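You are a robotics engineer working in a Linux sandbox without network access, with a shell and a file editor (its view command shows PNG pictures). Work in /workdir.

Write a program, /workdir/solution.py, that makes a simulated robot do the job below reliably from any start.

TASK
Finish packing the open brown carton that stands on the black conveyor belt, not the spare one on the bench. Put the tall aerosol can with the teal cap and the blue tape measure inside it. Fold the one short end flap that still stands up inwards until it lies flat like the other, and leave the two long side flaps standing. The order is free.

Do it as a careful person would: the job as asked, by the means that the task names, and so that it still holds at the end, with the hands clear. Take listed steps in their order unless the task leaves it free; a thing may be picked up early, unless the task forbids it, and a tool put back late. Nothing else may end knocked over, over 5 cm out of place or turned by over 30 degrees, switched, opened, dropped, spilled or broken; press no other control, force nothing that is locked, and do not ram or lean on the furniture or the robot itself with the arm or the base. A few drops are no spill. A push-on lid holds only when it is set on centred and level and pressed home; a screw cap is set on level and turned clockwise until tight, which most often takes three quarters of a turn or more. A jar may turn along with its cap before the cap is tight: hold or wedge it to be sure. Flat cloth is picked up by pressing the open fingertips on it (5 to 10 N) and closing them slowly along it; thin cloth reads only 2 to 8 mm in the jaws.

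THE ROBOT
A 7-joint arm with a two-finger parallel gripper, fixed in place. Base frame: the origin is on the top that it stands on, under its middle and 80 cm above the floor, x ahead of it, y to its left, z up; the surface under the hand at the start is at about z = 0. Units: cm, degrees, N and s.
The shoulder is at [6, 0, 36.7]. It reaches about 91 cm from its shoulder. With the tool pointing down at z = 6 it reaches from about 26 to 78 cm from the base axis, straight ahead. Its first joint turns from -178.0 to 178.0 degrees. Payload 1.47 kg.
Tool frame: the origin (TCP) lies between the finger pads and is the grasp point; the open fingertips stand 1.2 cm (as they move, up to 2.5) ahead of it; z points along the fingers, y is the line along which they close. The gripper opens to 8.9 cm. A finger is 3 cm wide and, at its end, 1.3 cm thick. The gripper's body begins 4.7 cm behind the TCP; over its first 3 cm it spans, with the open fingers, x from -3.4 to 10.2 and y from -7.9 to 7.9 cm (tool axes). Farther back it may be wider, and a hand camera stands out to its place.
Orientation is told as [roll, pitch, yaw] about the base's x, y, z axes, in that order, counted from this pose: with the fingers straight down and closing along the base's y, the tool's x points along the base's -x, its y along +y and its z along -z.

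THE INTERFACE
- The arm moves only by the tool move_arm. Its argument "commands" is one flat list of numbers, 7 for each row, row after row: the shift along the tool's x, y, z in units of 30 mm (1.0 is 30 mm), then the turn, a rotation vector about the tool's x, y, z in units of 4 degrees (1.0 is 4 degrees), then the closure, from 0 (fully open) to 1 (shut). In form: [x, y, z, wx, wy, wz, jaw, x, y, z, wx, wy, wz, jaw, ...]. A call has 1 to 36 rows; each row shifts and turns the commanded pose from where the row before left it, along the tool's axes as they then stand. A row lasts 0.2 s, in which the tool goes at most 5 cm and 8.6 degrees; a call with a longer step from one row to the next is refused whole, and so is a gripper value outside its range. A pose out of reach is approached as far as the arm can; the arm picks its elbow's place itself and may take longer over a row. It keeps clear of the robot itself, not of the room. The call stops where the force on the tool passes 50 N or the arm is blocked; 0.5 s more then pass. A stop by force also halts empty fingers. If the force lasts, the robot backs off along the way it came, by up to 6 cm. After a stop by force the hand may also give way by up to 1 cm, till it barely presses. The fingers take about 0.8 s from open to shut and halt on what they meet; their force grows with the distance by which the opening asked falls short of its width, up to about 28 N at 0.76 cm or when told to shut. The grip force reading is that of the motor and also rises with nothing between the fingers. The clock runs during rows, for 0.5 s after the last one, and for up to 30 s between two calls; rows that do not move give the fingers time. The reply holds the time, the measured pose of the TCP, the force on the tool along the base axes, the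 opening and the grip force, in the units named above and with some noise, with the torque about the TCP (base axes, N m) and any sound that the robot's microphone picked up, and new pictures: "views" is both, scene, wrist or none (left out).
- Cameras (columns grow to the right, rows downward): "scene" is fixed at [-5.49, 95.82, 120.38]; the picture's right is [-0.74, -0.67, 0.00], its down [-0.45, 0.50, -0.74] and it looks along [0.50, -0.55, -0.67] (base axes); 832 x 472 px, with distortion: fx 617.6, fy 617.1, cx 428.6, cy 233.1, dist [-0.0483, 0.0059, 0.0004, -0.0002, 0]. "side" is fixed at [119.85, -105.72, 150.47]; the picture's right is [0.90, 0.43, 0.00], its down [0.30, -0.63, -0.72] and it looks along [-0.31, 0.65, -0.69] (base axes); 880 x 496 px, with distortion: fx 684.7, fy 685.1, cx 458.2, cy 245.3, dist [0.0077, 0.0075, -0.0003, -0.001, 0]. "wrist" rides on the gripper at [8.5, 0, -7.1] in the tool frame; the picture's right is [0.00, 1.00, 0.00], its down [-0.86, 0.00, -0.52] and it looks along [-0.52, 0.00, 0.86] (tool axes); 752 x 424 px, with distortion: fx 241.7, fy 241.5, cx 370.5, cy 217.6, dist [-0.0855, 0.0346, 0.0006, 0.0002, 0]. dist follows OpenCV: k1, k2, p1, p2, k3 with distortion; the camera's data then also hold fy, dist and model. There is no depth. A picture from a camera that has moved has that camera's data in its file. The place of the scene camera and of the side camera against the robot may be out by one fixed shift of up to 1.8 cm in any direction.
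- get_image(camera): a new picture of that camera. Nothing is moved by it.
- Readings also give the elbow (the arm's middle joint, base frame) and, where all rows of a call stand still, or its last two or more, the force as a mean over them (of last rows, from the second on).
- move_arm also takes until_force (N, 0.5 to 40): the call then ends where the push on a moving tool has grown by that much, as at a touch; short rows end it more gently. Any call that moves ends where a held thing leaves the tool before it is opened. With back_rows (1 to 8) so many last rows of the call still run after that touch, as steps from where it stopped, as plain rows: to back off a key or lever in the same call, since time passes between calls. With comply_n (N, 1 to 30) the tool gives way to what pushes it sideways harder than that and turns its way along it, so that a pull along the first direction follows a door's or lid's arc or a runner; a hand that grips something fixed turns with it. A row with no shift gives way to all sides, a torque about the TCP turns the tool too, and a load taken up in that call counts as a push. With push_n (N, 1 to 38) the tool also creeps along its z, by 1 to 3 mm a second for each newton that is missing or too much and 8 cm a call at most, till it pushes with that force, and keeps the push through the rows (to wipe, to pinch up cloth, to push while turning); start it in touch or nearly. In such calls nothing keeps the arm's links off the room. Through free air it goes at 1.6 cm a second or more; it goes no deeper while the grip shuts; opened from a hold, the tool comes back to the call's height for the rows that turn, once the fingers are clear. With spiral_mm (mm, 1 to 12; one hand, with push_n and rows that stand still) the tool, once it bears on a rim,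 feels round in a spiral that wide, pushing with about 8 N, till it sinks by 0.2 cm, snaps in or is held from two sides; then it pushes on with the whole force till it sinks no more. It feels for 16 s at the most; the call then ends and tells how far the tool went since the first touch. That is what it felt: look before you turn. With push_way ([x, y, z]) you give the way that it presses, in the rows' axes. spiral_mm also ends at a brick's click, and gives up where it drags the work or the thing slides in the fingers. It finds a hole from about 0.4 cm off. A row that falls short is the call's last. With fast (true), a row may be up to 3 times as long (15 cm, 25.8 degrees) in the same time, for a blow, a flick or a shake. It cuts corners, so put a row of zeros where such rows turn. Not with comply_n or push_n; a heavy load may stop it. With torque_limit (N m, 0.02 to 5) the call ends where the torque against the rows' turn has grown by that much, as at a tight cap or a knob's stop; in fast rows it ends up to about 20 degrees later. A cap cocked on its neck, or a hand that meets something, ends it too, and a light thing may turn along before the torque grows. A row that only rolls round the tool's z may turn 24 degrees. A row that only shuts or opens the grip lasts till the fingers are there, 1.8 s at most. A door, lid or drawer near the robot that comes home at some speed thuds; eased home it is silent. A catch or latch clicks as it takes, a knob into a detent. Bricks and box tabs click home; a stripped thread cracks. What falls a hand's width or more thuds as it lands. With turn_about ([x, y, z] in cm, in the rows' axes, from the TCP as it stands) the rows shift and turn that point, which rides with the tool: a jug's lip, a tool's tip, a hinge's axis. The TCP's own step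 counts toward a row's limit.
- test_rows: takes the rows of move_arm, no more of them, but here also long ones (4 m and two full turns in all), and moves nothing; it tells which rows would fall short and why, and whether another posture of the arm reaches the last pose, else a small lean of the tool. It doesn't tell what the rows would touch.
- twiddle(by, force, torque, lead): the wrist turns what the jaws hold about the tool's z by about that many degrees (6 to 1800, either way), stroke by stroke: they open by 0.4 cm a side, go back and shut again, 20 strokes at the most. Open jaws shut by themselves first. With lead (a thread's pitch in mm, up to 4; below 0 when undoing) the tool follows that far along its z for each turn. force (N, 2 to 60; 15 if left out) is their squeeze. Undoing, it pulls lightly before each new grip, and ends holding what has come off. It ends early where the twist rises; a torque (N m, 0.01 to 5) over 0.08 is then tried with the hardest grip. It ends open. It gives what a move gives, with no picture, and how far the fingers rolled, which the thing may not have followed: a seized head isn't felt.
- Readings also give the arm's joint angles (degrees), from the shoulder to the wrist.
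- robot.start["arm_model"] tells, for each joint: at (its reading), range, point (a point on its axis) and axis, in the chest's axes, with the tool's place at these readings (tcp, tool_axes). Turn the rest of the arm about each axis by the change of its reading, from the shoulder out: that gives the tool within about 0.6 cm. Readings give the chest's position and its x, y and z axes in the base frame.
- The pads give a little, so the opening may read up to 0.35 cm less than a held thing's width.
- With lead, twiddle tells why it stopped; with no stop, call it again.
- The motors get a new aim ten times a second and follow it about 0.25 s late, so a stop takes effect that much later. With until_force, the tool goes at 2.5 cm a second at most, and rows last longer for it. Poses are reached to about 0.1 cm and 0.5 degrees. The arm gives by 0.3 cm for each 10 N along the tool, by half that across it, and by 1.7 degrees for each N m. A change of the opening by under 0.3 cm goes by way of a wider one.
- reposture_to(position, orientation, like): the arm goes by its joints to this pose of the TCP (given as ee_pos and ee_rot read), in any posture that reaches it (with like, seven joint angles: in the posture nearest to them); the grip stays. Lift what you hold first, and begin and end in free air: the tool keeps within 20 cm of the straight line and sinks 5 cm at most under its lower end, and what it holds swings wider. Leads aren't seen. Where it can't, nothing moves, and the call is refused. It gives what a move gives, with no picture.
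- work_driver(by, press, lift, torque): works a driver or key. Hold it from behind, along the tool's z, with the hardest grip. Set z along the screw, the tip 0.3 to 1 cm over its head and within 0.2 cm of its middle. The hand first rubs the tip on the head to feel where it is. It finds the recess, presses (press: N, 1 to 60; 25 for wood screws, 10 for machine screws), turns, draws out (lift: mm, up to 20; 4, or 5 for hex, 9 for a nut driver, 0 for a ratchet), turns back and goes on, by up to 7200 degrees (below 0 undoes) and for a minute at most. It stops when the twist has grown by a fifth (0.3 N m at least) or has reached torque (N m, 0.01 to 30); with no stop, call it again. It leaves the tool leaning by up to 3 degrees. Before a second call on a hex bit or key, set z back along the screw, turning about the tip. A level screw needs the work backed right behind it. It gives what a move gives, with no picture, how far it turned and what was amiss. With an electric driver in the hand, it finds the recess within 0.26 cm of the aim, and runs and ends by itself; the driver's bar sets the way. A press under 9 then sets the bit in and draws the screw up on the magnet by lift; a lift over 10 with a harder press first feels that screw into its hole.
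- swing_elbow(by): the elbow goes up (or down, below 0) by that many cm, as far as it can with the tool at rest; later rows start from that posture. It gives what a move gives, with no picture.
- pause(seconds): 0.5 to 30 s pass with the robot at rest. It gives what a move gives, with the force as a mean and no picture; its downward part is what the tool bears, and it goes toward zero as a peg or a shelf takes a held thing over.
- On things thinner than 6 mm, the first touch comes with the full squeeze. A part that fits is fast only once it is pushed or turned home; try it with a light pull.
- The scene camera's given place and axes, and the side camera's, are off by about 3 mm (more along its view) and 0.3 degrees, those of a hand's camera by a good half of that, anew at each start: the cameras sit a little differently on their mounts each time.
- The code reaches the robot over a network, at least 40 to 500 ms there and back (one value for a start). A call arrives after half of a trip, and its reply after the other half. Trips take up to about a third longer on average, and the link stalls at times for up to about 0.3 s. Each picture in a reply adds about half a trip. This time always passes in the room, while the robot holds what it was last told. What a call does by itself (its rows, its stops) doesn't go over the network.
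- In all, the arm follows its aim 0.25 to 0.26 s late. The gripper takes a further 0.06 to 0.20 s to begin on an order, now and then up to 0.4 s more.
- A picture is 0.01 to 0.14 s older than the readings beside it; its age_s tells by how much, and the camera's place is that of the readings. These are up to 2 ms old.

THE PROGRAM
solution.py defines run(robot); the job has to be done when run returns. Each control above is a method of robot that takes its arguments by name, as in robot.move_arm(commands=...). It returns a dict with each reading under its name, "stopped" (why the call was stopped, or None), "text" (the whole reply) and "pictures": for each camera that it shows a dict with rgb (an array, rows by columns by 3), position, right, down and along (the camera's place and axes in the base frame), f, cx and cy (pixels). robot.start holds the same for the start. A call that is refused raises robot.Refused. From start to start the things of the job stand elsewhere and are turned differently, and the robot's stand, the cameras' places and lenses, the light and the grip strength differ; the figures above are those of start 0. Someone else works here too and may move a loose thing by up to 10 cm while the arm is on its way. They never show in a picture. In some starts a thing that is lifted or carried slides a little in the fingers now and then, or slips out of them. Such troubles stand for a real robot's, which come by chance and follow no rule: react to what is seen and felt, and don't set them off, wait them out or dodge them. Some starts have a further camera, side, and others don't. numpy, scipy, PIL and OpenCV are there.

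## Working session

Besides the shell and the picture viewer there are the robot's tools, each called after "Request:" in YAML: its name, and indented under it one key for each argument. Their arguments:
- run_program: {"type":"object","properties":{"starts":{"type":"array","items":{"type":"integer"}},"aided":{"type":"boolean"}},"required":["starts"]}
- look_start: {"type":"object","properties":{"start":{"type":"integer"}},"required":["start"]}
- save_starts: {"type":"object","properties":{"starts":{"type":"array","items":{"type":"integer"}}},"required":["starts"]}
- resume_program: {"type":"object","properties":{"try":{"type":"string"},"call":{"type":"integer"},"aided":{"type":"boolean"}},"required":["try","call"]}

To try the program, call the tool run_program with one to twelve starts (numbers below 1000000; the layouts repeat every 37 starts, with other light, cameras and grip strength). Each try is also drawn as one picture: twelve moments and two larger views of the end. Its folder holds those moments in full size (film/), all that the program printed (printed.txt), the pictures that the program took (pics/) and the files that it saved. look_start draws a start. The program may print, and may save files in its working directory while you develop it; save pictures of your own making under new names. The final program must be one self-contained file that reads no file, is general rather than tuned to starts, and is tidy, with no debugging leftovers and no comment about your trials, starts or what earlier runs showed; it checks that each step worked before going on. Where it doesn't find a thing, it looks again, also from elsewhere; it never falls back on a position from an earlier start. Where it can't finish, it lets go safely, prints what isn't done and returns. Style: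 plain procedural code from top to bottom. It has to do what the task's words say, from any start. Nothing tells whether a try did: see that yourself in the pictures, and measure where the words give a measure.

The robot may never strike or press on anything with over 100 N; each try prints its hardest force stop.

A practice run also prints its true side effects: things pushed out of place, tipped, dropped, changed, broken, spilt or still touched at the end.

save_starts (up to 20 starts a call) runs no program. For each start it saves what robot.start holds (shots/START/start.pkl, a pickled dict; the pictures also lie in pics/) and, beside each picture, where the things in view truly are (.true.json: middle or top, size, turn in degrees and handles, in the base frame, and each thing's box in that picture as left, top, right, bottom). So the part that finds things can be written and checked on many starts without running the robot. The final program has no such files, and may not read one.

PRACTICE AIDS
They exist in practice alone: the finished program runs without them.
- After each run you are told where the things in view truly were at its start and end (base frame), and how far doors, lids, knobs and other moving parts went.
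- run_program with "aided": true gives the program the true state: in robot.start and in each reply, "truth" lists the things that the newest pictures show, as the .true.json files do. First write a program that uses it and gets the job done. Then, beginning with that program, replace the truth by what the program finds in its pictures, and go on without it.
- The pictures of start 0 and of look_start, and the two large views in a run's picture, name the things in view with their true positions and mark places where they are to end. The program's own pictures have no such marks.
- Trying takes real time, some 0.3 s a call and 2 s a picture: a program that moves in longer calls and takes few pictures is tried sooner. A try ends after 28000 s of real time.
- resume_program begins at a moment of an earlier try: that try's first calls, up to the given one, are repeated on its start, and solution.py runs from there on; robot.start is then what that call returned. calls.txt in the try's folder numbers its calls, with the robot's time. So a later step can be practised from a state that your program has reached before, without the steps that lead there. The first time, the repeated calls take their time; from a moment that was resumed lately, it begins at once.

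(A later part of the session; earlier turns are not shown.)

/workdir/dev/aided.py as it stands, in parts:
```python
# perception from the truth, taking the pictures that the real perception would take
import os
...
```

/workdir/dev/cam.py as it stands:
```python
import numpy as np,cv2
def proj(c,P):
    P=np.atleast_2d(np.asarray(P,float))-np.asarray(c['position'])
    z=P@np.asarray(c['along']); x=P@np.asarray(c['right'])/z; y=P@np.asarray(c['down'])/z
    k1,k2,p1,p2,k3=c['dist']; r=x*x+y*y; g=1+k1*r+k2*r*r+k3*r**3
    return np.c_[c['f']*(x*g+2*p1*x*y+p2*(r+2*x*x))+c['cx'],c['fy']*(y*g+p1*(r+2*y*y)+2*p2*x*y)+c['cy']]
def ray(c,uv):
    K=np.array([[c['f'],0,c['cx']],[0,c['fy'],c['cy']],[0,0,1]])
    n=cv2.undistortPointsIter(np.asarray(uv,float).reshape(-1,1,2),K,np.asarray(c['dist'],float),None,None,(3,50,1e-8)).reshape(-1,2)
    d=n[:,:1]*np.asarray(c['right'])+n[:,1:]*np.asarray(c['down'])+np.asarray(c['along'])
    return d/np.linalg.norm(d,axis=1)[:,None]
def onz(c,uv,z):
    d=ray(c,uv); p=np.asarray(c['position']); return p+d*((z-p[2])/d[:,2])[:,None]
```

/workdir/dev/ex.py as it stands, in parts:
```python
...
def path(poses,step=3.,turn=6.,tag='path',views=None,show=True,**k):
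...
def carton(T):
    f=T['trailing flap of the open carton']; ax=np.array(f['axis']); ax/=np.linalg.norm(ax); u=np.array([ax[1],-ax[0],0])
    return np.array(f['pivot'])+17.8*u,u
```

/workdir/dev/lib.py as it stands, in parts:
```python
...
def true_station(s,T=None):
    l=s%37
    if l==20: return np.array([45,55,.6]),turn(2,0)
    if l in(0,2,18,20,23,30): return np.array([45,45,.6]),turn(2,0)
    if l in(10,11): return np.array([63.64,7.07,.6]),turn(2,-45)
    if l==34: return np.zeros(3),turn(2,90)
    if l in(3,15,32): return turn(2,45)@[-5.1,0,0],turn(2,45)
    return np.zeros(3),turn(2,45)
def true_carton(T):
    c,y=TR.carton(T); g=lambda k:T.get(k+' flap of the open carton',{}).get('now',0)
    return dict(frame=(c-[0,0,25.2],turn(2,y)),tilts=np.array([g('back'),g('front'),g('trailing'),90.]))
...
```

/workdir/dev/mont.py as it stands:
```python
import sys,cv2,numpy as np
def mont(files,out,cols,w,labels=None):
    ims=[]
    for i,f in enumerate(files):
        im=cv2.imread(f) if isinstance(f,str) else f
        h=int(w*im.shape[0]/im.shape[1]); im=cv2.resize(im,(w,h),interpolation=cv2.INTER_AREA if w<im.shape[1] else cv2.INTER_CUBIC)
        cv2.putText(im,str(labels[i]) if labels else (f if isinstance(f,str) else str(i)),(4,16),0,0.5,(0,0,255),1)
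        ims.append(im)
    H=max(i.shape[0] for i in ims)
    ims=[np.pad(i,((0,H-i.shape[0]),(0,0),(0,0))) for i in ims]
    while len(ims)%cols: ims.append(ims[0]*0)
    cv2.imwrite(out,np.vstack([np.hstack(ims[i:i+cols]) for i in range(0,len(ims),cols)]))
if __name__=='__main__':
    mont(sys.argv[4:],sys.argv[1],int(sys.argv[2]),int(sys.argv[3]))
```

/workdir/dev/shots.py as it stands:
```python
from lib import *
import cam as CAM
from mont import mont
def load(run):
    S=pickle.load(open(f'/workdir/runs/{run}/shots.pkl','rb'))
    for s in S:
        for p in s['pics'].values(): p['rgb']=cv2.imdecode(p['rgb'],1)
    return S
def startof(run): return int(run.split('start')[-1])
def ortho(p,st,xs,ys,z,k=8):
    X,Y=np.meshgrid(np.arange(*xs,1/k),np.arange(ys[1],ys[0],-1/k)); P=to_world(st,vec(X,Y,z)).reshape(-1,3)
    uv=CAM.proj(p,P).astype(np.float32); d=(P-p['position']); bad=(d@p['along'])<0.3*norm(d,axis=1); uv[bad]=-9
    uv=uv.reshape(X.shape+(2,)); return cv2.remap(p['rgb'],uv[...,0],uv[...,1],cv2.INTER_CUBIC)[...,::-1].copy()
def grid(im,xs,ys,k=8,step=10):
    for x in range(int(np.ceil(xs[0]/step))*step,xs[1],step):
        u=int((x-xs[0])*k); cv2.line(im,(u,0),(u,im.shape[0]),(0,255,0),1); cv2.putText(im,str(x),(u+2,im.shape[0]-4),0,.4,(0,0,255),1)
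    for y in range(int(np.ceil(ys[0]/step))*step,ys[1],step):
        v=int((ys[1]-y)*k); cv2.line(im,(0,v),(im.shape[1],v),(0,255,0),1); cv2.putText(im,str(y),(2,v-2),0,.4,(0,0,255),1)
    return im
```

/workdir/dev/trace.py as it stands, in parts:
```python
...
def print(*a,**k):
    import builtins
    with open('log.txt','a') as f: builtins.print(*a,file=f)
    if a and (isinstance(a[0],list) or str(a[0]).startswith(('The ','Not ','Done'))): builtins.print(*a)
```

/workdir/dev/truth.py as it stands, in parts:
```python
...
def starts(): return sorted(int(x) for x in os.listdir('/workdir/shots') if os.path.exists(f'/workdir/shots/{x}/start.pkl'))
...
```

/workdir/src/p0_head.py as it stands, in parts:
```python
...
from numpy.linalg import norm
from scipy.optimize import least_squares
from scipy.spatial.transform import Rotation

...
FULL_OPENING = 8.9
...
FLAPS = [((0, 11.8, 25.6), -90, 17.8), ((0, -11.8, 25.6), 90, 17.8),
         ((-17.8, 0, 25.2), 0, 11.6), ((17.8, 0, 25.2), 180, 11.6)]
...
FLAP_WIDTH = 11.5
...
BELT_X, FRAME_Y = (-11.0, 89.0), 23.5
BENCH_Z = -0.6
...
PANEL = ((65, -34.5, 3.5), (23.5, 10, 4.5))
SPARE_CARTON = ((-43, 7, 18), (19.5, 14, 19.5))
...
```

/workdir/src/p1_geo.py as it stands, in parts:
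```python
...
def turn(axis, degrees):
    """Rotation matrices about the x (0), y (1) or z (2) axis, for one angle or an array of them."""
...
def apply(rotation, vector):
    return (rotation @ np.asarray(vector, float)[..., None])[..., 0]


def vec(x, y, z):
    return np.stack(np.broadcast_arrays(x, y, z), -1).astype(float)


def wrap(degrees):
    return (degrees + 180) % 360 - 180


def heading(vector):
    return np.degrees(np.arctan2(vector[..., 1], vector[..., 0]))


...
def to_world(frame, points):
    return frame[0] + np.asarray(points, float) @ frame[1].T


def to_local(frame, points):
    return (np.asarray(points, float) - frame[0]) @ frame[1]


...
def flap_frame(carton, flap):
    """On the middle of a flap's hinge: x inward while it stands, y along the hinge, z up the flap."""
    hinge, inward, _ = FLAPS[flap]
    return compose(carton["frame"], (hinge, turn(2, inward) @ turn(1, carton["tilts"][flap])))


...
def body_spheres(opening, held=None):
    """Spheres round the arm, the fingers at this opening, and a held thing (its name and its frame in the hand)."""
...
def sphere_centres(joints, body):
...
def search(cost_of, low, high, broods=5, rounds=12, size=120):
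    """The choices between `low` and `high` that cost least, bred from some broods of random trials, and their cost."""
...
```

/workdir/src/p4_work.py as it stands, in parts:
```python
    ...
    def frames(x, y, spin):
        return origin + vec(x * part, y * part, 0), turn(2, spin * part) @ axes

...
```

View /workdir/m/a2.png

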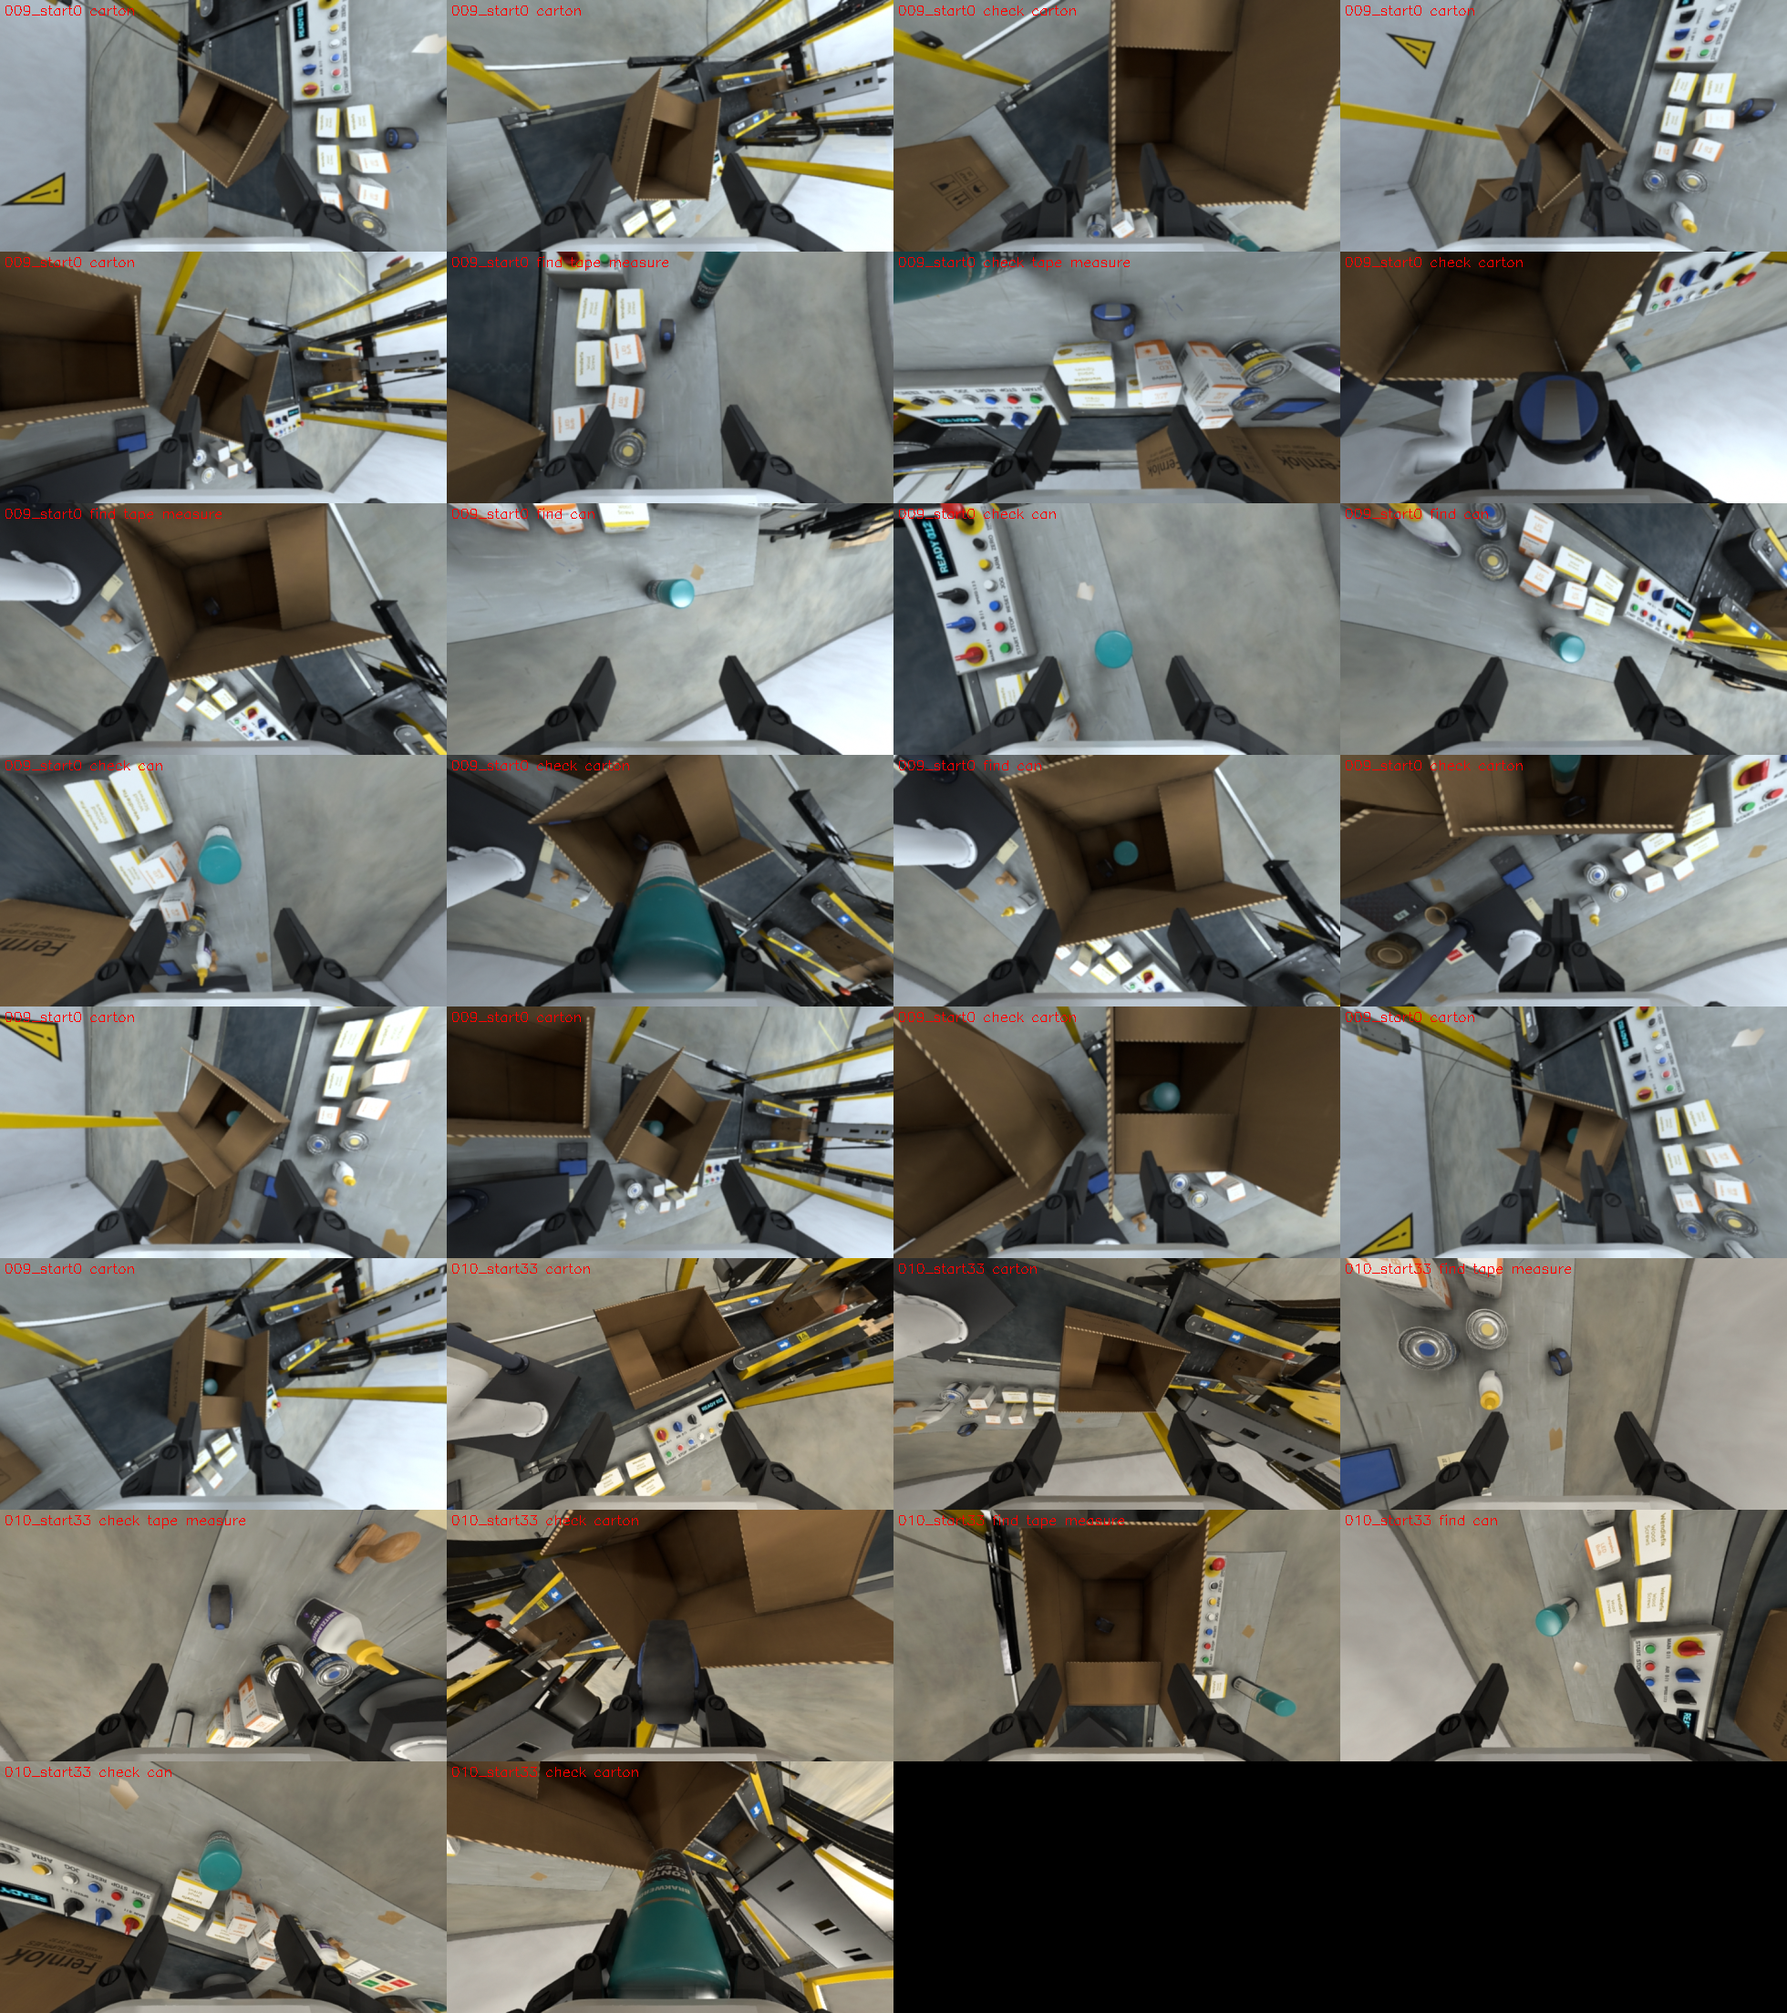

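```bash
cd /workdir; cat > dev/v2.py <<'E'
import sys; sys.path.insert(0,'/workdir/dev')
from shots import *
np.set_printoptions(precision=2)
RUNS=sorted(os.path.basename(os.path.dirname(f)) for f in glob.glob('/workdir/runs/*/shots.pkl')) if (os:=__import__('os')) else 0
def ch(c): c=np.log(np.array(c,float)+4); return np.array([c[0]-c[1],c[2]-c[1]])
for r in RUNS:
    S=load(r); W=[];G=[];L=[]
    for s in S:
        im=s['pics']['wrist']['rgb'].astype(float)
        w=np.median(im[412:,300:450].reshape(-1,3),0); W.append(ch(w)); L.append(w[1])
        c=np.log(im[::4,::4].reshape(-1,3)+4); ok=(im[::4,::4].reshape(-1,3).max(1)<245)&(im[::4,::4].reshape(-1,3).min(1)>60)
        G.append(np.median(np.c_[c[:,0]-c[:,1],c[:,2]-c[:,1]][ok],0))
    print(r,len(S),'body',np.mean(W,0),np.std(W,0),'lum',int(min(L)),int(max(L)),'median',np.median(G,0),np.std(G,0), G[0],G[1])
p=S[0]['pics']['wrist']; print({k:v for k,v in p.items() if k!='rgb'})
seen={}
for r in RUNS:
    S=load(r); st=true_station(startof(r))
    for k,t in S[-1]['T'].items():
        if 'carton' in k or k in('tape measure','lid') or 'can' in k: continue
        seen.setdefault(k,[]).append(to_local(st,t.get('centre') or t.get('top')))
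for k,v in seen.items(): print(k,np.array(v).round(1).tolist()[:4])
E
python dev/v2.py
```

```text
009_start0 23 body [-0.06  0.04] [0.01 0.01] lum 112 247 median [-0.05  0.  ] [0.01 0.02] [-0.05  0.02] [-0.06  0.01]
009_start3 15 body [ 0.04 -0.04] [0.01 0.02] lum 156 255 median [ 0.04 -0.08] [0.   0.01] [ 0.04 -0.08] [ 0.04 -0.09]
010_start1 19 body [ 0.03 -0.1 ] [0.01 0.02] lum 139 224 median [ 0.03 -0.14] [0.   0.02] [ 0.03 -0.11] [ 0.04 -0.17]
010_start10 26 body [ 0.03 -0.02] [0.01 0.01] lum 131 255 median [ 0.03 -0.06] [0.   0.01] [ 0.03 -0.07] [ 0.04 -0.07]
010_start12 15 body [-0.02  0.  ] [0.01 0.01] lum 123 230 median [-0.02 -0.02] [0.   0.02] [-0.03 -0.01] [-0.02 -0.02]
010_start2 23 body [-0.03  0.  ] [0.01 0.01] lum 129 231 median [-0.03 -0.04] [0.   0.01] [-0.02 -0.07] [-0.03 -0.05]
010_start20 23 body [ 0.05 -0.05] [0.01 0.01] lum 134 219 median [ 0.05 -0.1 ] [0.   0.01] [ 0.06 -0.11] [ 0.05 -0.1 ]
010_start23 26 body [ 0.02 -0.04] [0.01 0.01] lum 133 255 median [ 0.03 -0.09] [0.   0.02] [ 0.03 -0.1 ] [ 0.03 -0.09]
010_start30 20 body [ 0.03 -0.07] [0.02 0.04] lum 101 255 median [ 0.04 -0.13] [0.01 0.01] [ 0.05 -0.14] [ 0.04 -0.14]
010_start33 12 body [ 0.03 -0.06] [0.01 0.01] lum 141 214 median [ 0.03 -0.1 ] [0.01 0.02] [ 0.03 -0.08] [ 0.03 -0.1 ]
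010_start34 15 body [ 0.03 -0.06] [0.01 0.01] lum 153 242 median [ 0.03 -0.09] [0.   0.01] [ 0.03 -0.08] [ 0.03 -0.08]
010_start4 12 body [ 0.02 -0.05] [0.   0.01] lum 137 193 median [ 0.02 -0.09] [0.   0.01] [ 0.02 -0.08] [ 0.02 -0.09]
010_start6 15 body [ 0.07 -0.1 ] [0.03 0.01] lum 84 144 median [ 0.06 -0.09] [0.   0.01] [ 0.06 -0.09] [ 0.07 -0.12]
010_start9 15 body [ 0.05 -0.1 ] [0.   0.01] lum 145 229 median [ 0.06 -0.13] [0.   0.02] [ 0.06 -0.13] [ 0.06 -0.13]
{'position': array([ 36.8 , -22.29,  69.86]), 'right': array([ 0.92, -0.27,  0.29]), 'down': array([-0.38, -0.82,  0.43]), 'along': array([ 0.12, -0.51, -0.85]), 'f': 241.7, 'cx': 370.5, 'cy': 217.6, 'fy': 241.5, 'dist': array([-0.09,  0.03,  0.  ,  0.  ,  0.  ]), 'model': 'radial', 'age_s': 0.044}
light bulb box [[7.0, -35.9, 5.3], [11.1, -48.9, 5.3], [6.9, -35.5, 5.3], [14.3, -39.0, 5.3]]
small wax polish tin [[0.0, -45.9, 3.0], [0.1, -48.9, 3.0], [0.0, -45.5, 3.0], [3.3, -39.0, 3.0]]
craft glue bottle [[-12.0, -45.9, 8.2], [-11.9, -48.9, 8.2], [-12.0, -45.5, 8.2], [-8.7, -39.0, 8.2]]
box of wood screws [[34.0, -36.4, 2.0], [20.1, -39.5, 2.0], [20.0, -36.0, 2.0], [37.2, -39.0, 2.0]]
small enamel tin [[-4.0, -35.9, 3.0], [-4.0, -38.9, 3.0], [-4.0, -35.5, 3.0], [-7.7, -31.1, 3.0]]
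rubber stamp [[-24.0, -45.9, 3.3], [-23.9, -48.9, 3.3], [-24.0, -45.5, 3.3], [-20.7, -39.0, 3.3]]
start button [[46.5, -39.5, 6.0], [46.6, -39.5, 6.0], [46.5, -39.5, 6.0], [46.5, -39.5, 6.0]]
stop button [[52.0, -39.5, 6.0], [52.1, -39.5, 6.0], [52.0, -39.5, 6.0], [52.0, -39.5, 6.0]]
main switch [[47.0, -31.0, 6.6], [47.1, -31.0, 6.6], [47.0, -31.0, 6.6], [47.0, -31.0, 6.6]]
reset button [[57.5, -39.5, 6.0], [57.6, -39.5, 6.0], [57.5, -39.5, 6.0], [57.5, -39.5, 6.0]]
air valve [[55.0, -31.0, 6.6], [55.1, -31.0, 6.6], [55.0, -31.0, 6.6], [55.0, -31.0, 6.6]]
jog button [[63.0, -39.5, 6.0], [63.1, -39.5, 6.0], [63.0, -39.5, 6.0], [63.0, -39.5, 6.0]]
arm tip roller [[71.1, 0.0, 49.5], [71.1, 0.0, 49.5], [71.1, 0.0, 49.5], [71.1, 0.0, 49.5]]
folding arm [[88.7, 0.0, 58.6], [88.7, 0.0, 58.6], [88.7, 0.0, 58.6], [88.7, 0.0, 58.6]]
packing slip [[-37.5, -39.0, -0.6], [-37.5, -39.0, -0.6], [-37.5, -39.0, -0.6], [-37.5, -39.0, -0.6]]
ink pad [[-30.0, -20.0, 0.2], [-30.0, -20.0, 0.2], [-30.0, -20.0, 0.2], [-30.0, -20.0, 0.2]]
rear emergency stop [[78.5, 45.5, 60.6]]
arm button [[68.5, -39.5, 6.0], [68.5, -39.5, 6.0], [68.5, -39.5, 6.0]]
speed dial [[62.5, -31.0, 6.6], [62.5, -31.0, 6.6], [62.5, -31.0, 6.6]]
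```

```bash
cd /workdir; cat > dev/v3.py <<'E'
import sys; sys.path.insert(0,'/workdir/dev')
from shots import *
ims=[]
for r,i in [('009_start0',9),('009_start0',10),('010_start34',1),('010_start33',1)]:
    S=load(r); st=true_station(startof(r))
    if r=='009_start0': i={9:2,10:12}[i]
    im=ortho(S[i]['pics']['wrist'],st,(38,92),(-48,-20),5.5,16); ims.append(grid(im,(38,92),(-48,-20),16,5))
mont(ims,'m/a3.png',2,864,[0,1,2,3])
E
python dev/v3.py
```

```text
(no output)
```

View /workdir/m/a3.png

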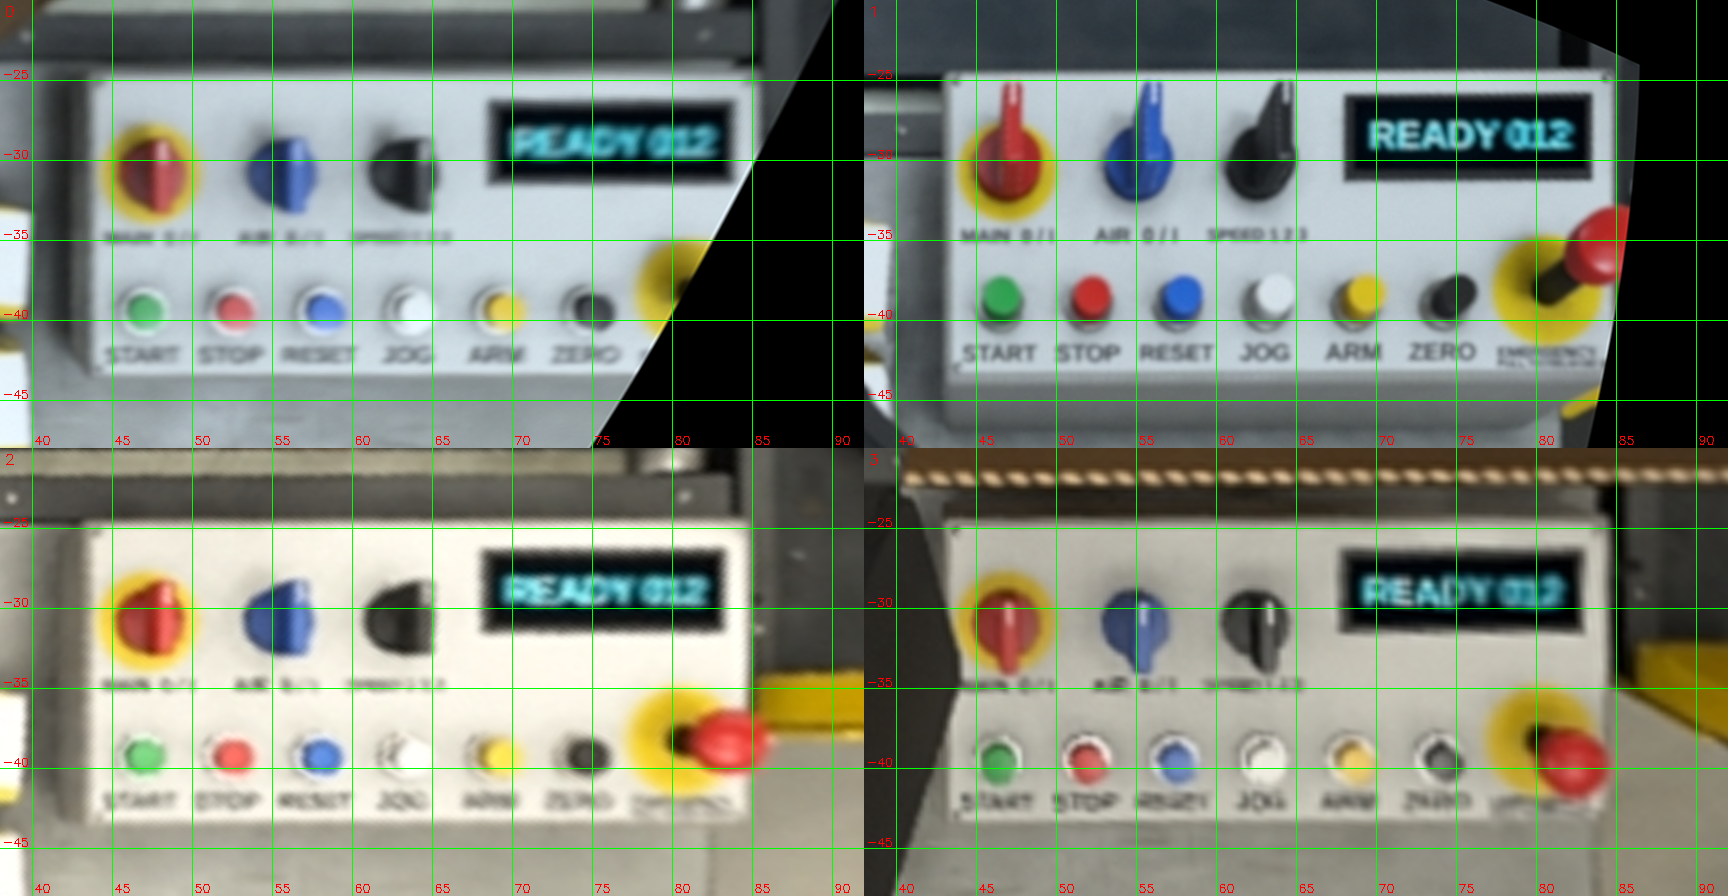

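```bash
cd /workdir; cat > src/p3_see.py <<'E'


# ---------------------------------------------------------------- pictures

def ramp(value, low, high):
    return np.clip((value - low) / (high - low), 0, 1).astype(np.float32)


def blur(image, pixels):
    return cv2.GaussianBlur(np.float32(image), (0, 0), pixels)


def make_view(cell, picture):
    """A picture without its distortion and colour cast, as maps of colours; the robot and its load are masked."""
    lens = np.array([[picture["f"], 0, picture["cx"]], [0, picture.get("fy", picture["f"]), picture["cy"]], [0, 0, 1]])
    distortion = np.array(picture.get("dist", np.zeros(5)), float)
    rgb = cv2.undistort(picture["rgb"], lens, distortion)
    seen = cv2.undistort(np.ones(rgb.shape[:2], np.float32), lens, distortion) > 0.99
    grey = (rgb.min(2) > 55) & (rgb.max(2) < 245)
    balance = np.median(rgb[grey] / rgb[grey].mean(1, keepdims=True), 0) if grey.any() else 1
    red, green, blue = np.moveaxis(np.log(blur(rgb, 0.7) / np.float32(balance) + 4), 2, 0)
    tint = red - blue + 1.15j * (green - (red + blue) / 2)
    view = {"frame": (np.array(picture["position"], float), np.array([picture[k] for k in ("right", "down", "along")]).T),
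            "lens": lens, "light": (red + green + blue) / 3, "tint": tint, "rgb": rgb}
    for colour, (hue, spread, least) in COLOURS.items():
        off = np.abs(wrap(np.angle(tint, deg=True) - hue))
        view[colour] = ramp(off, 1.3 * spread, 0.7 * spread) * ramp(np.abs(tint), 0.7 * least, 1.3 * least)
    body = body_spheres(min(cell["width"], FULL_OPENING), cell["held"])
    view["open"] = seen & ~hidden_by_spheres(view, sphere_centres(cell["joints"], body), body[:, 4] + 0.25)
    return view


def hidden_by_spheres(view, centres, radii):
    height, width = view["light"].shape
    u, v = np.meshgrid(np.arange(0, width, 4) + 1.5, np.arange(0, height, 4) + 1.5)
    rays = vec(u, v, 1) @ np.linalg.inv(view["lens"]).T
    centres = to_local(view["frame"], centres)
    clear = (centres ** 2).sum(1) - radii ** 2
    along = np.float32(rays / norm(rays, axis=2, keepdims=True)) @ np.float32(centres[clear > 1].T)
    hidden = np.float32((along > np.sqrt(clear[clear > 1])).any(2))
    return cv2.resize(hidden, (width, height)) > 0


def look(cell, camera="wrist"):
    cell["robot"].pause(seconds=0.5)
    reply = cell["robot"].get_image(camera=camera)
    return make_view(cell, reply["pictures"][camera])


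def project(view, points):
    """Pixels of points; far outside the picture for what is behind the camera."""
    pixels = to_local(view["frame"], points) @ view["lens"].T
    depth = pixels[..., 2:]
    return np.where(depth > 1, pixels[..., :2] / np.maximum(depth, 1), -1e5).astype(np.float32)


def sample(view, image, points):
    """An image's values at points of the room; 0 outside the picture."""
    u, v = np.moveaxis(project(view, points), -1, 0)
    return map_coordinates(np.float32(image), [v, u], order=1, prefilter=False)


def outlines(view, parts, scale=1.0, corner=0):
    """Pixel outlines of convex parts (each an array of points), as cv2 draws them with 4 bits of fraction."""
    pixels = [project(view, part) for part in parts]
    return [(np.int32(16 * ((part - corner + 0.5) * scale - 0.5)), part[..., 0] > -1e5) for part in pixels]


def paint(mask, shapes, trial=...):
    for pixels, ahead in shapes:
        pixels = pixels[trial][ahead[trial]]
        if len(pixels) > 2:
            cv2.fillConvexPoly(mask, cv2.convexHull(pixels), 1, cv2.LINE_8, 4)
    return mask


def silhouette(view, parts):
    return paint(np.zeros(view["open"].shape, np.uint8), outlines(view, parts)) > 0


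def coverage(view, weights, parts, scale=1.0):
    """For each trial, the sum of the weights within the silhouette of its convex parts (trials by points by 3)."""
    left, top, width, height = cv2.boundingRect(np.uint8(weights != 0))
    if min(width, height) * scale < 2:
        return np.zeros(len(parts[0]))
    weights = cv2.resize(np.float32(weights[top:top + height, left:left + width]), None, None, scale, scale, cv2.INTER_AREA)
    shapes = outlines(view, parts, scale, (left, top))
    masks = (paint(np.zeros(weights.shape, np.float32), shapes, trial) for trial in range(len(parts[0])))
    return np.array([np.vdot(mask, weights) for mask in masks]) / scale ** 2


def placed(frames, points):
    return frames[0][..., None, :] + points @ np.swapaxes(frames[1], -1, -2)


def box_points(middle, half, count=2):
    """Points on a box's edges."""
    steps = np.linspace(-1, 1, count)
    grid = vec(*np.meshgrid(steps, steps, steps)).reshape(-1, 3)
    return np.array(middle) + grid[(np.abs(grid) == 1).sum(1) > 1] * half


def carton_parts(carton):
    flap = [placed(flap_frame(carton, k), box_points((0, 0, FLAP_WIDTH / 2), (0.1, FLAPS[k][2], FLAP_WIDTH / 2), 4))
            for k in range(3)]
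    return [placed(carton["frame"], box_points((0, 0, 12.7), (18, 12, 12.7), 4))] + flap
E
python - <<'E'
import re
s=open('/workdir/src/p0_head.py').read()
s=s.replace("from scipy.optimize import least_squares\n","from scipy.ndimage import distance_transform_edt, map_coordinates\n")
s+='''
# Colours: hue, spread of the hue and least saturation, in differences of the channels' logarithms.
COLOURS = {"brown": (3, 14, 0.45), "red": (-26, 12, 0.6), "yellow": (25, 10, 0.7), "green": (105, 25, 0.4),
           "teal": (152, 16, 0.45), "blue": (188, 18, 0.4)}
'''
open('/workdir/src/p0_head.py','w').write(s)
s=open('/workdir/src/p1_geo.py').read()
s=s.replace('turn(1, carton["tilts"][flap])','turn(1, carton["tilts"][..., flap])')
open('/workdir/src/p1_geo.py','w').write(s)
E
cat >> dev/shots.py <<'E'
import os
def runs(): return sorted(os.path.basename(os.path.dirname(f)) for f in glob.glob('/workdir/runs/*/shots.pkl'))
def vw(s,cam='wrist'): return make_view(s,s['pics'][cam])
def tthing(T,name):
    t=T['contact cleaner can' if name=='can' else name]
    if name=='can':
        if t['tilt']<30: return (np.array(t['centre'])+[0,0,.7],np.eye(3))
        l=np.array(T['lid'].get('centre') or T['lid']['top'])-t['centre']; return (np.array(t['centre'])+.7*l/norm(l),turn(2,heading(l))@turn(1,90))
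    return (np.array(t['centre'],float),turn(2,t['yaw'])@(turn(0,90) if t['tilt']>45 and t['foot_top_z'][1]-t['foot_top_z'][0]<4.5 else np.eye(3)))
def edge(im,m,c):
    cv2.drawContours(im,cv2.findContours(np.uint8(m),cv2.RETR_LIST,cv2.CHAIN_APPROX_NONE)[0],-1,c,1); return im
E
cat > dev/v2.py <<'E'
import sys; sys.path.insert(0,'/workdir/dev')
from shots import *
import collections
print(collections.Counter((c,p.get('model'),p['rgb'].shape[:2] if c=='wrist' else 0,round(p['f'],-1) if c=='wrist' else 0) for s in TR.starts() for c,p in TR.load(s)[0]['pictures'].items()))
H=np.zeros((3,360,100));ims=[]
for r in runs():
    S=load(r)
    for i,s in enumerate(S):
        if s['tag'] not in('carton','check can'): continue
        t=time.time(); v=vw(s); dt=time.time()-t
        m=silhouette(v,carton_parts(true_carton(s['T'])))
        if s['tag']=='check can': m=silhouette(v,[to_world(tthing(s['T'],'can'),box_points((0,0,5),(2.2,2.2,3.5)))]); k=1
        else: k=0
        m=cv2.erode(np.uint8(m),np.ones((5,5)))>0
        for kk,mm in((k,m),(2,~m))[:2-k]:
            t=v['tint'][mm&v['open']]; H[kk]+=np.histogram2d(np.angle(t,deg=True),np.abs(t),[360,100],[[-90-90,180],[0,2.5]])[0]
        if i==2 and len(ims)<12:
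            ims.append(edge(edge(v['rgb'][...,::-1].copy(),silhouette(v,carton_parts(true_carton(s['T']))),(0,255,0)),v['open'],(255,0,255)))
            ims.append(cv2.cvtColor(np.uint8(255*v['brown']),cv2.COLOR_GRAY2BGR))
print(dt)
for k in range(2):
    h=H[k].sum(1).cumsum(); s=H[k].sum(0).cumsum()
    print([int(np.searchsorted(h,q*h[-1]))-180 for q in(.02,.1,.5,.9,.98)],[np.searchsorted(s,q*s[-1])/40 for q in(.02,.1,.5,.9,.98)])
im=np.vstack([cv2.resize(np.log1p(h.T[::-1])/np.log1p(h.max())*255,(1080,200)) for h in H]); im=cv2.applyColorMap(np.uint8(im),cv2.COLORMAP_JET)
for x in range(0,1080,90): cv2.putText(im,'|%d'%(x//3-180),(x,12),0,.4,(255,255,255))
cv2.imwrite('m/a4.png',im); mont(ims,'m/a5.png',4,480,list(range(12)))
E
python dev/v2.py
```

```text
Counter({('scene', 'radial', 0, 0): 39, ('wrist', 'radial', (424, 752), 240.0): 39, ('side', 'radial', 0, 0): 39})
0.10660219192504883
[1, 3, 5, 7, 9] [np.float64(0.425), np.float64(0.55), np.float64(0.65), np.float64(0.975), np.float64(1.35)]
[152, 152, 153, 155, 156] [np.float64(0.6), np.float64(0.825), np.float64(1.15), np.float64(1.325), np.float64(1.45)]
```

View /workdir/m/a4.png

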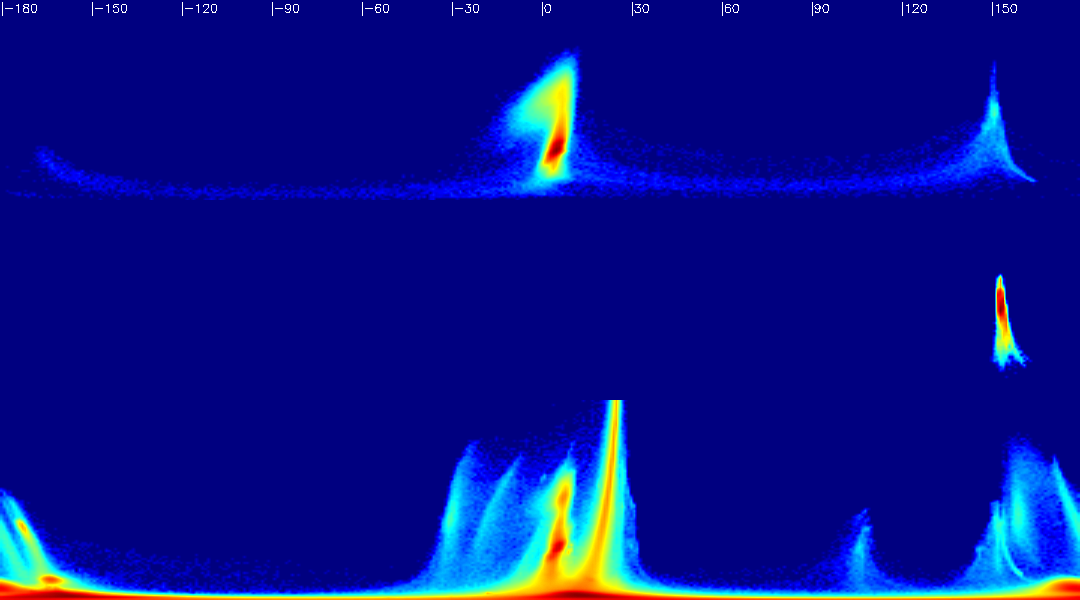

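View /workdir/m/a5.png

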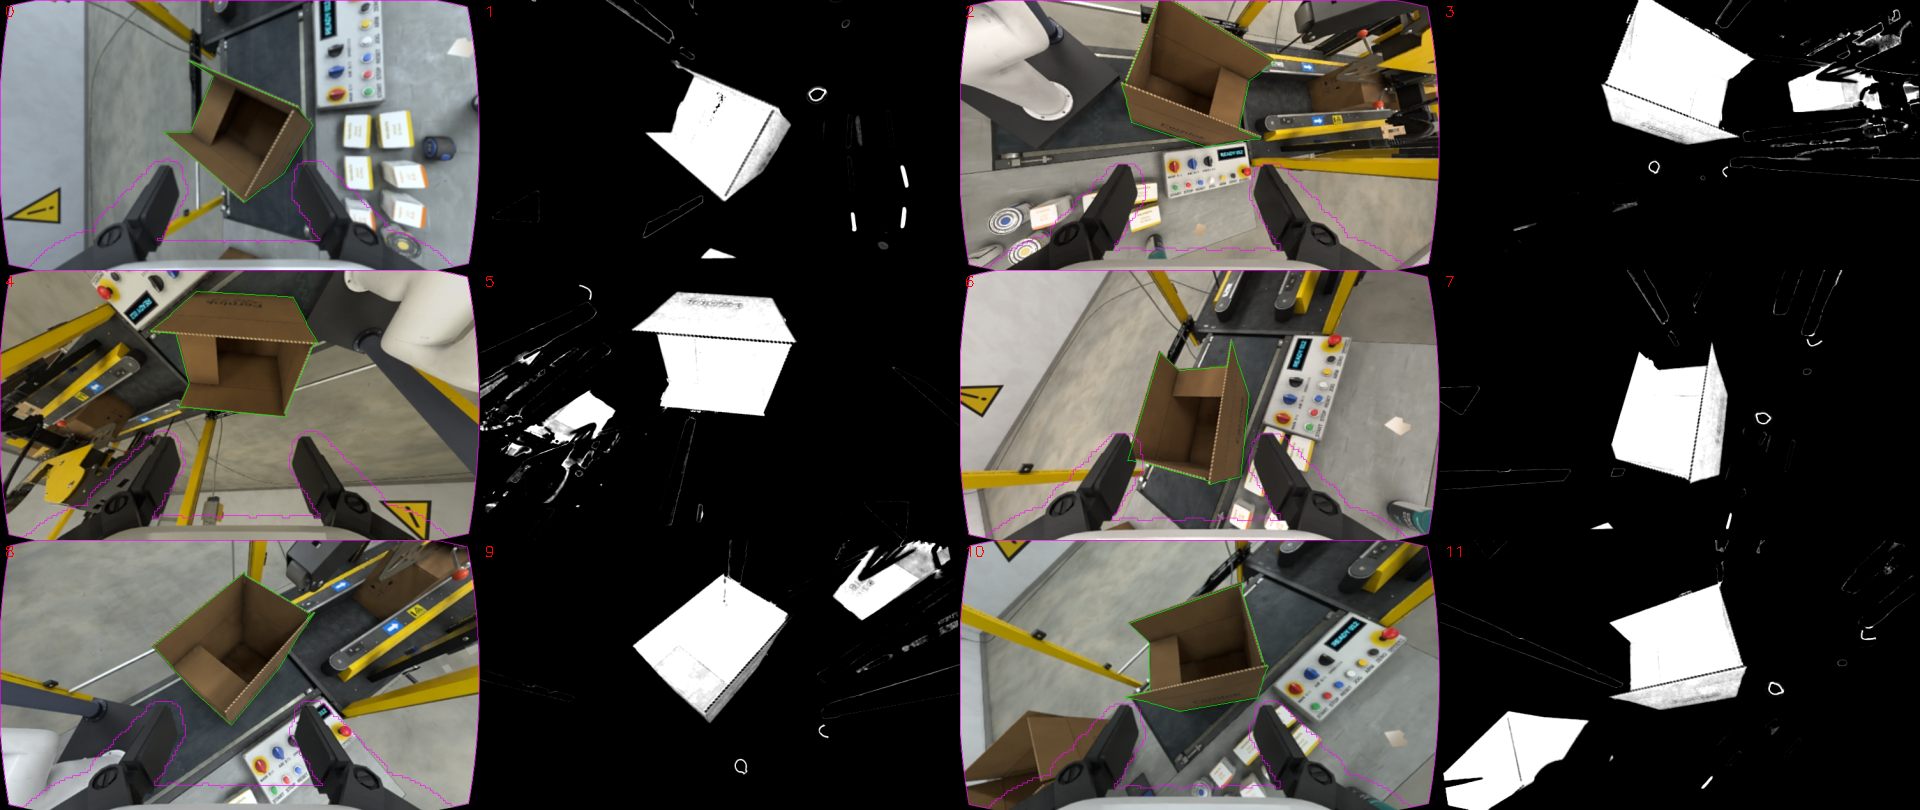

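```bash
cd /workdir; python - <<'E'
s=open('/workdir/src/p0_head.py').read()
s=s[:s.index('\n# Colours:')]
s+='''
# The coloured controls on its panel, by which the station is recognised.
CONTROLS = [("red", (47, -31, 7)), ("blue", (55, -31, 7)), ("green", (46.5, -39.5, 6.7)), ("red", (52, -39.5, 6.7)),
            ("blue", (57.5, -39.5, 6.7)), ("yellow", (68.5, -39.5, 6.7)), ("red", (80.3, -38.2, 11)),
            ("teal", (76, -28.8, 5.5))]

# Colours: hue, spread of the hue and least saturation, in differences of the channels' logarithms.
COLOURS = {"brown": (1, 13, 0.34), "red": (-29, 11, 0.45), "yellow": (23, 9, 0.5), "green": (107, 20, 0.3),
           "teal": (154, 13, 0.4), "blue": (184, 16, 0.35)}
'''
open('/workdir/src/p0_head.py','w').write(s)
E
cat > src/p3b_find.py <<'E'


# ---------------------------------------------------------------- finding the station and the carton

def flat_frame(x, y, z, yaw):
    return vec(x, y, z), turn(2, yaw)


def panel_match(view, frames, spread):
    """How many of the panel's controls show their colour where these frames of the station put them."""
    spots = placed(frames, np.array([spot for _, spot in CONTROLS]))
    patch = np.ones((2 * spread + 1,) * 2, np.uint8)
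    maps = {colour: blur(cv2.dilate(view[colour], patch), 2) for colour in COLOURS if colour != "brown"}
    return sum(sample(view, maps[colour], spots[..., k, :]) for k, (colour, _) in enumerate(CONTROLS))


def spot_station(view):
    """The frame of the station that fits a view best, trying each red spot as each red control, and its match."""
    spots = cv2.connectedComponentsWithStats(np.uint8(view["red"] > 0.5))[3][1:]
    rays = np.c_[spots, np.ones(len(spots))] @ (view["frame"][1] @ np.linalg.inv(view["lens"])).T
    rays, eye = rays[rays[:, 2] < -0.3], view["frame"][0]
    if not len(rays):
        return None, 0
    axes = turn(2, np.arange(0, 360, 2))
    origins = np.array([(eye + rays * (spot[2] - eye[2]) / rays[:, 2:])[:, None] - apply(axes, spot)
                        for colour, spot in CONTROLS if colour == "red"])
    match = panel_match(view, (origins, axes), 3)
    best = np.unravel_index(match.argmax(), match.shape)
    return (origins[best], axes[best[2]]), match.max()


def refine_station(station, views):
    """The belt's top is at 0 where the robot stands on it; else the bench's is."""
    base, middle = to_local(station, (0, 0, 0)), np.array(PANEL[0], float)
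    height = 0 if BELT_X[0] < base[0] and abs(base[1]) < FRAME_Y else -BENCH_Z
    x, y, _ = to_world(station, middle)

    def frames(dx, dy, spin):
        axes = turn(2, spin) @ station[1]
        return vec(x + dx, y + dy, height) - apply(axes, middle * [1, 1, 0]), axes

    best, _ = search(lambda trials: -sum(panel_match(view, frames(*trials.T), 0) for view in views), [-4] * 3, [4] * 3)
    return frames(*best)


def carton_weights(cell, view):
    """Brown speaks for the carton, except where the spare one is; all else speaks against it."""
    spare = silhouette(view, [to_world(cell["station"], box_points(*SPARE_CARTON, 6))])
    weights = view["brown"] - 0.5
    return np.where(spare, np.minimum(weights, 0.1), weights) * view["open"]


def edge_strength(view, carton, flap):
    """How sharp an edge the picture has along the free edge of a flap."""
    along = np.linspace(-0.85, 0.85, 24) * FLAPS[flap][2]
    points = placed(flap_frame(carton, flap), vec(0, along, FLAP_WIDTH))
    run = project(view, points[..., 13:14, :]) - project(view, points[..., 10:11, :])
    run /= norm(run, axis=-1, keepdims=True) + 1e-6
    down, right = (sample(view, slope, points) for slope in view["slopes"])
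    return np.minimum(np.abs(right * run[..., 1] - down * run[..., 0]), 0.08).mean(-1) / 0.08


def fit_carton(cell, views, guess, shift, spin, tilt, scale):
    """The carton, within these spans of a guess, whose outline fits the brown in the views; and the fit, up to 1."""
    weights = [carton_weights(cell, view) for view in views]
    origin, axes = guess["frame"]
    areas = [max(silhouette(view, carton_parts(guess)).sum(), 5000) / 2 for view in views]

    def carton_at(dx, dy, turned, left, right, end):
        tilts = guess["tilts"] + np.stack([left, right, end, 0 * end], -1)
        return {"frame": (origin + vec(dx, dy, 0), turn(2, turned) @ axes), "tilts": tilts}

    def cost_of(trials):
        parts = carton_parts(carton_at(*trials.T))
        fit = np.mean([coverage(view, w, parts, scale) / area for view, w, area in zip(views, weights, areas)], 0)
        return 1e-5 * (trials[:, 3:] ** 2).sum(1) - fit

    span = np.array([shift, shift, spin, tilt, tilt, tilt])
    best, cost = search(cost_of, -span, span, 3, 12, 70)
    return carton_at(*best), -cost
E
sed -i 's/    body = body_spheres(min(cell\["width"\], FULL_OPENING), cell\["held"\])\n    view/XX/' src/p3_see.py
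python - <<'E'
s=open('/workdir/src/p3_see.py').read()
s=s.replace('''    body = body_spheres(min''','''    view["slopes"] = np.gradient(view["light"])
    body = body_spheres(min''')
open('/workdir/src/p3_see.py','w').write(s)
E
cat > dev/t1.py <<'E'
import sys; sys.path.insert(0,'/workdir/dev')
from shots import *
np.set_printoptions(precision=2)
def err(f,st): return np.r_[to_local(st,f[0]),wrap(heading(f[1][:,0])-heading(st[1][:,0]))]
for r in runs():
    S=load(r); st=true_station(startof(r)); out=[]; V=[]
    for s,c in [(S[0],'scene'),(S[0],'side')]+[(s,'wrist') for s in S[:4]]:
        v=vw(s,c); t=time.time(); f,m=spot_station(v); V.append((m,f,v))
        out.append('%.1f/%s'%(m,'-' if f is None else '%.0f'%norm(to_world(f,PANEL[0])-to_world(st,PANEL[0]))))
    m,f,v=max(V[2:],key=lambda x:x[0]); g=refine_station(f,[x[2] for x in V[2:] if x[0]>5])
    print(r,out,err(g,st),'%.1fs'%(time.time()-t))
E
python dev/t1.py
```

```text
009_start0 ['3.0/2', '8.0/2', '7.8/1', '7.0/1', '7.0/1', '2.7/187'] [ 0.38  0.31  0.   -0.35] 0.5s
009_start3 ['4.0/1', '3.7/0', '2.1/152', '5.7/1', '8.0/0', '2.7/163'] [-0.04  0.86  0.   -0.28] 0.4s
010_start1 ['8.0/1', '5.4/1', '2.0/2', '7.1/0', '3.0/2', '3.0/2'] [ 0.05  0.01  0.   -0.08] 0.1s
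010_start10 ['3.9/2', '8.0/1', '8.0/1', '2.3/103', '8.0/1', '2.4/206'] [ 0.47  0.36  0.   -0.28] 0.3s
010_start12 ['2.5/159', '8.0/1', '2.0/153', '6.4/1', '6.1/0', '3.5/1'] [-0.68  0.21  0.    0.03] 0.4s
010_start2 ['8.0/1', '8.0/1', '4.1/1', '0.0/-', '8.0/1', '2.9/206'] [ 0.22  0.93  0.   -0.61] 0.2s
010_start20 ['7.0/1', '7.8/1', '0.0/-', '6.9/1', '8.0/1', '5.9/1'] [-0.72 -0.28  0.    0.47] 0.4s
010_start23 ['4.0/1', '8.0/1', '0.0/-', '6.0/1', '3.5/1', '7.8/1'] [-0.78 -0.42  0.    0.48] 0.3s
010_start30 ['2.9/1', '8.0/1', '0.0/-', '5.0/1', '8.0/1', '2.7/191'] [-0.06  0.46  0.   -0.2 ] 0.2s
010_start33 ['7.8/1', '6.0/1', '2.1/153', '7.9/1', '7.0/0', '2.4/167'] [-0.23  0.41  0.   -0.04] 0.4s
010_start34 ['4.0/1', '7.9/0', '2.6/202', '8.0/0', '7.0/1', '2.4/165'] [ 0.3   1.04  0.   -0.66] 0.3s
010_start4 ['8.0/1', '8.0/1', '2.0/93', '7.0/1', '7.0/0', '2.2/174'] [-0.73  0.06  0.    0.3 ] 0.3s
010_start6 ['8.0/1', '8.0/0', '2.0/93', '5.8/0', '8.0/0', '1.9/155'] [-0.02  0.04  0.   -0.25] 0.3s
010_start9 ['7.9/1', '7.0/1', '2.0/147', '7.5/1', '4.0/1', '2.0/36'] [-0.33  0.65  0.   -0.05] 0.2s
```

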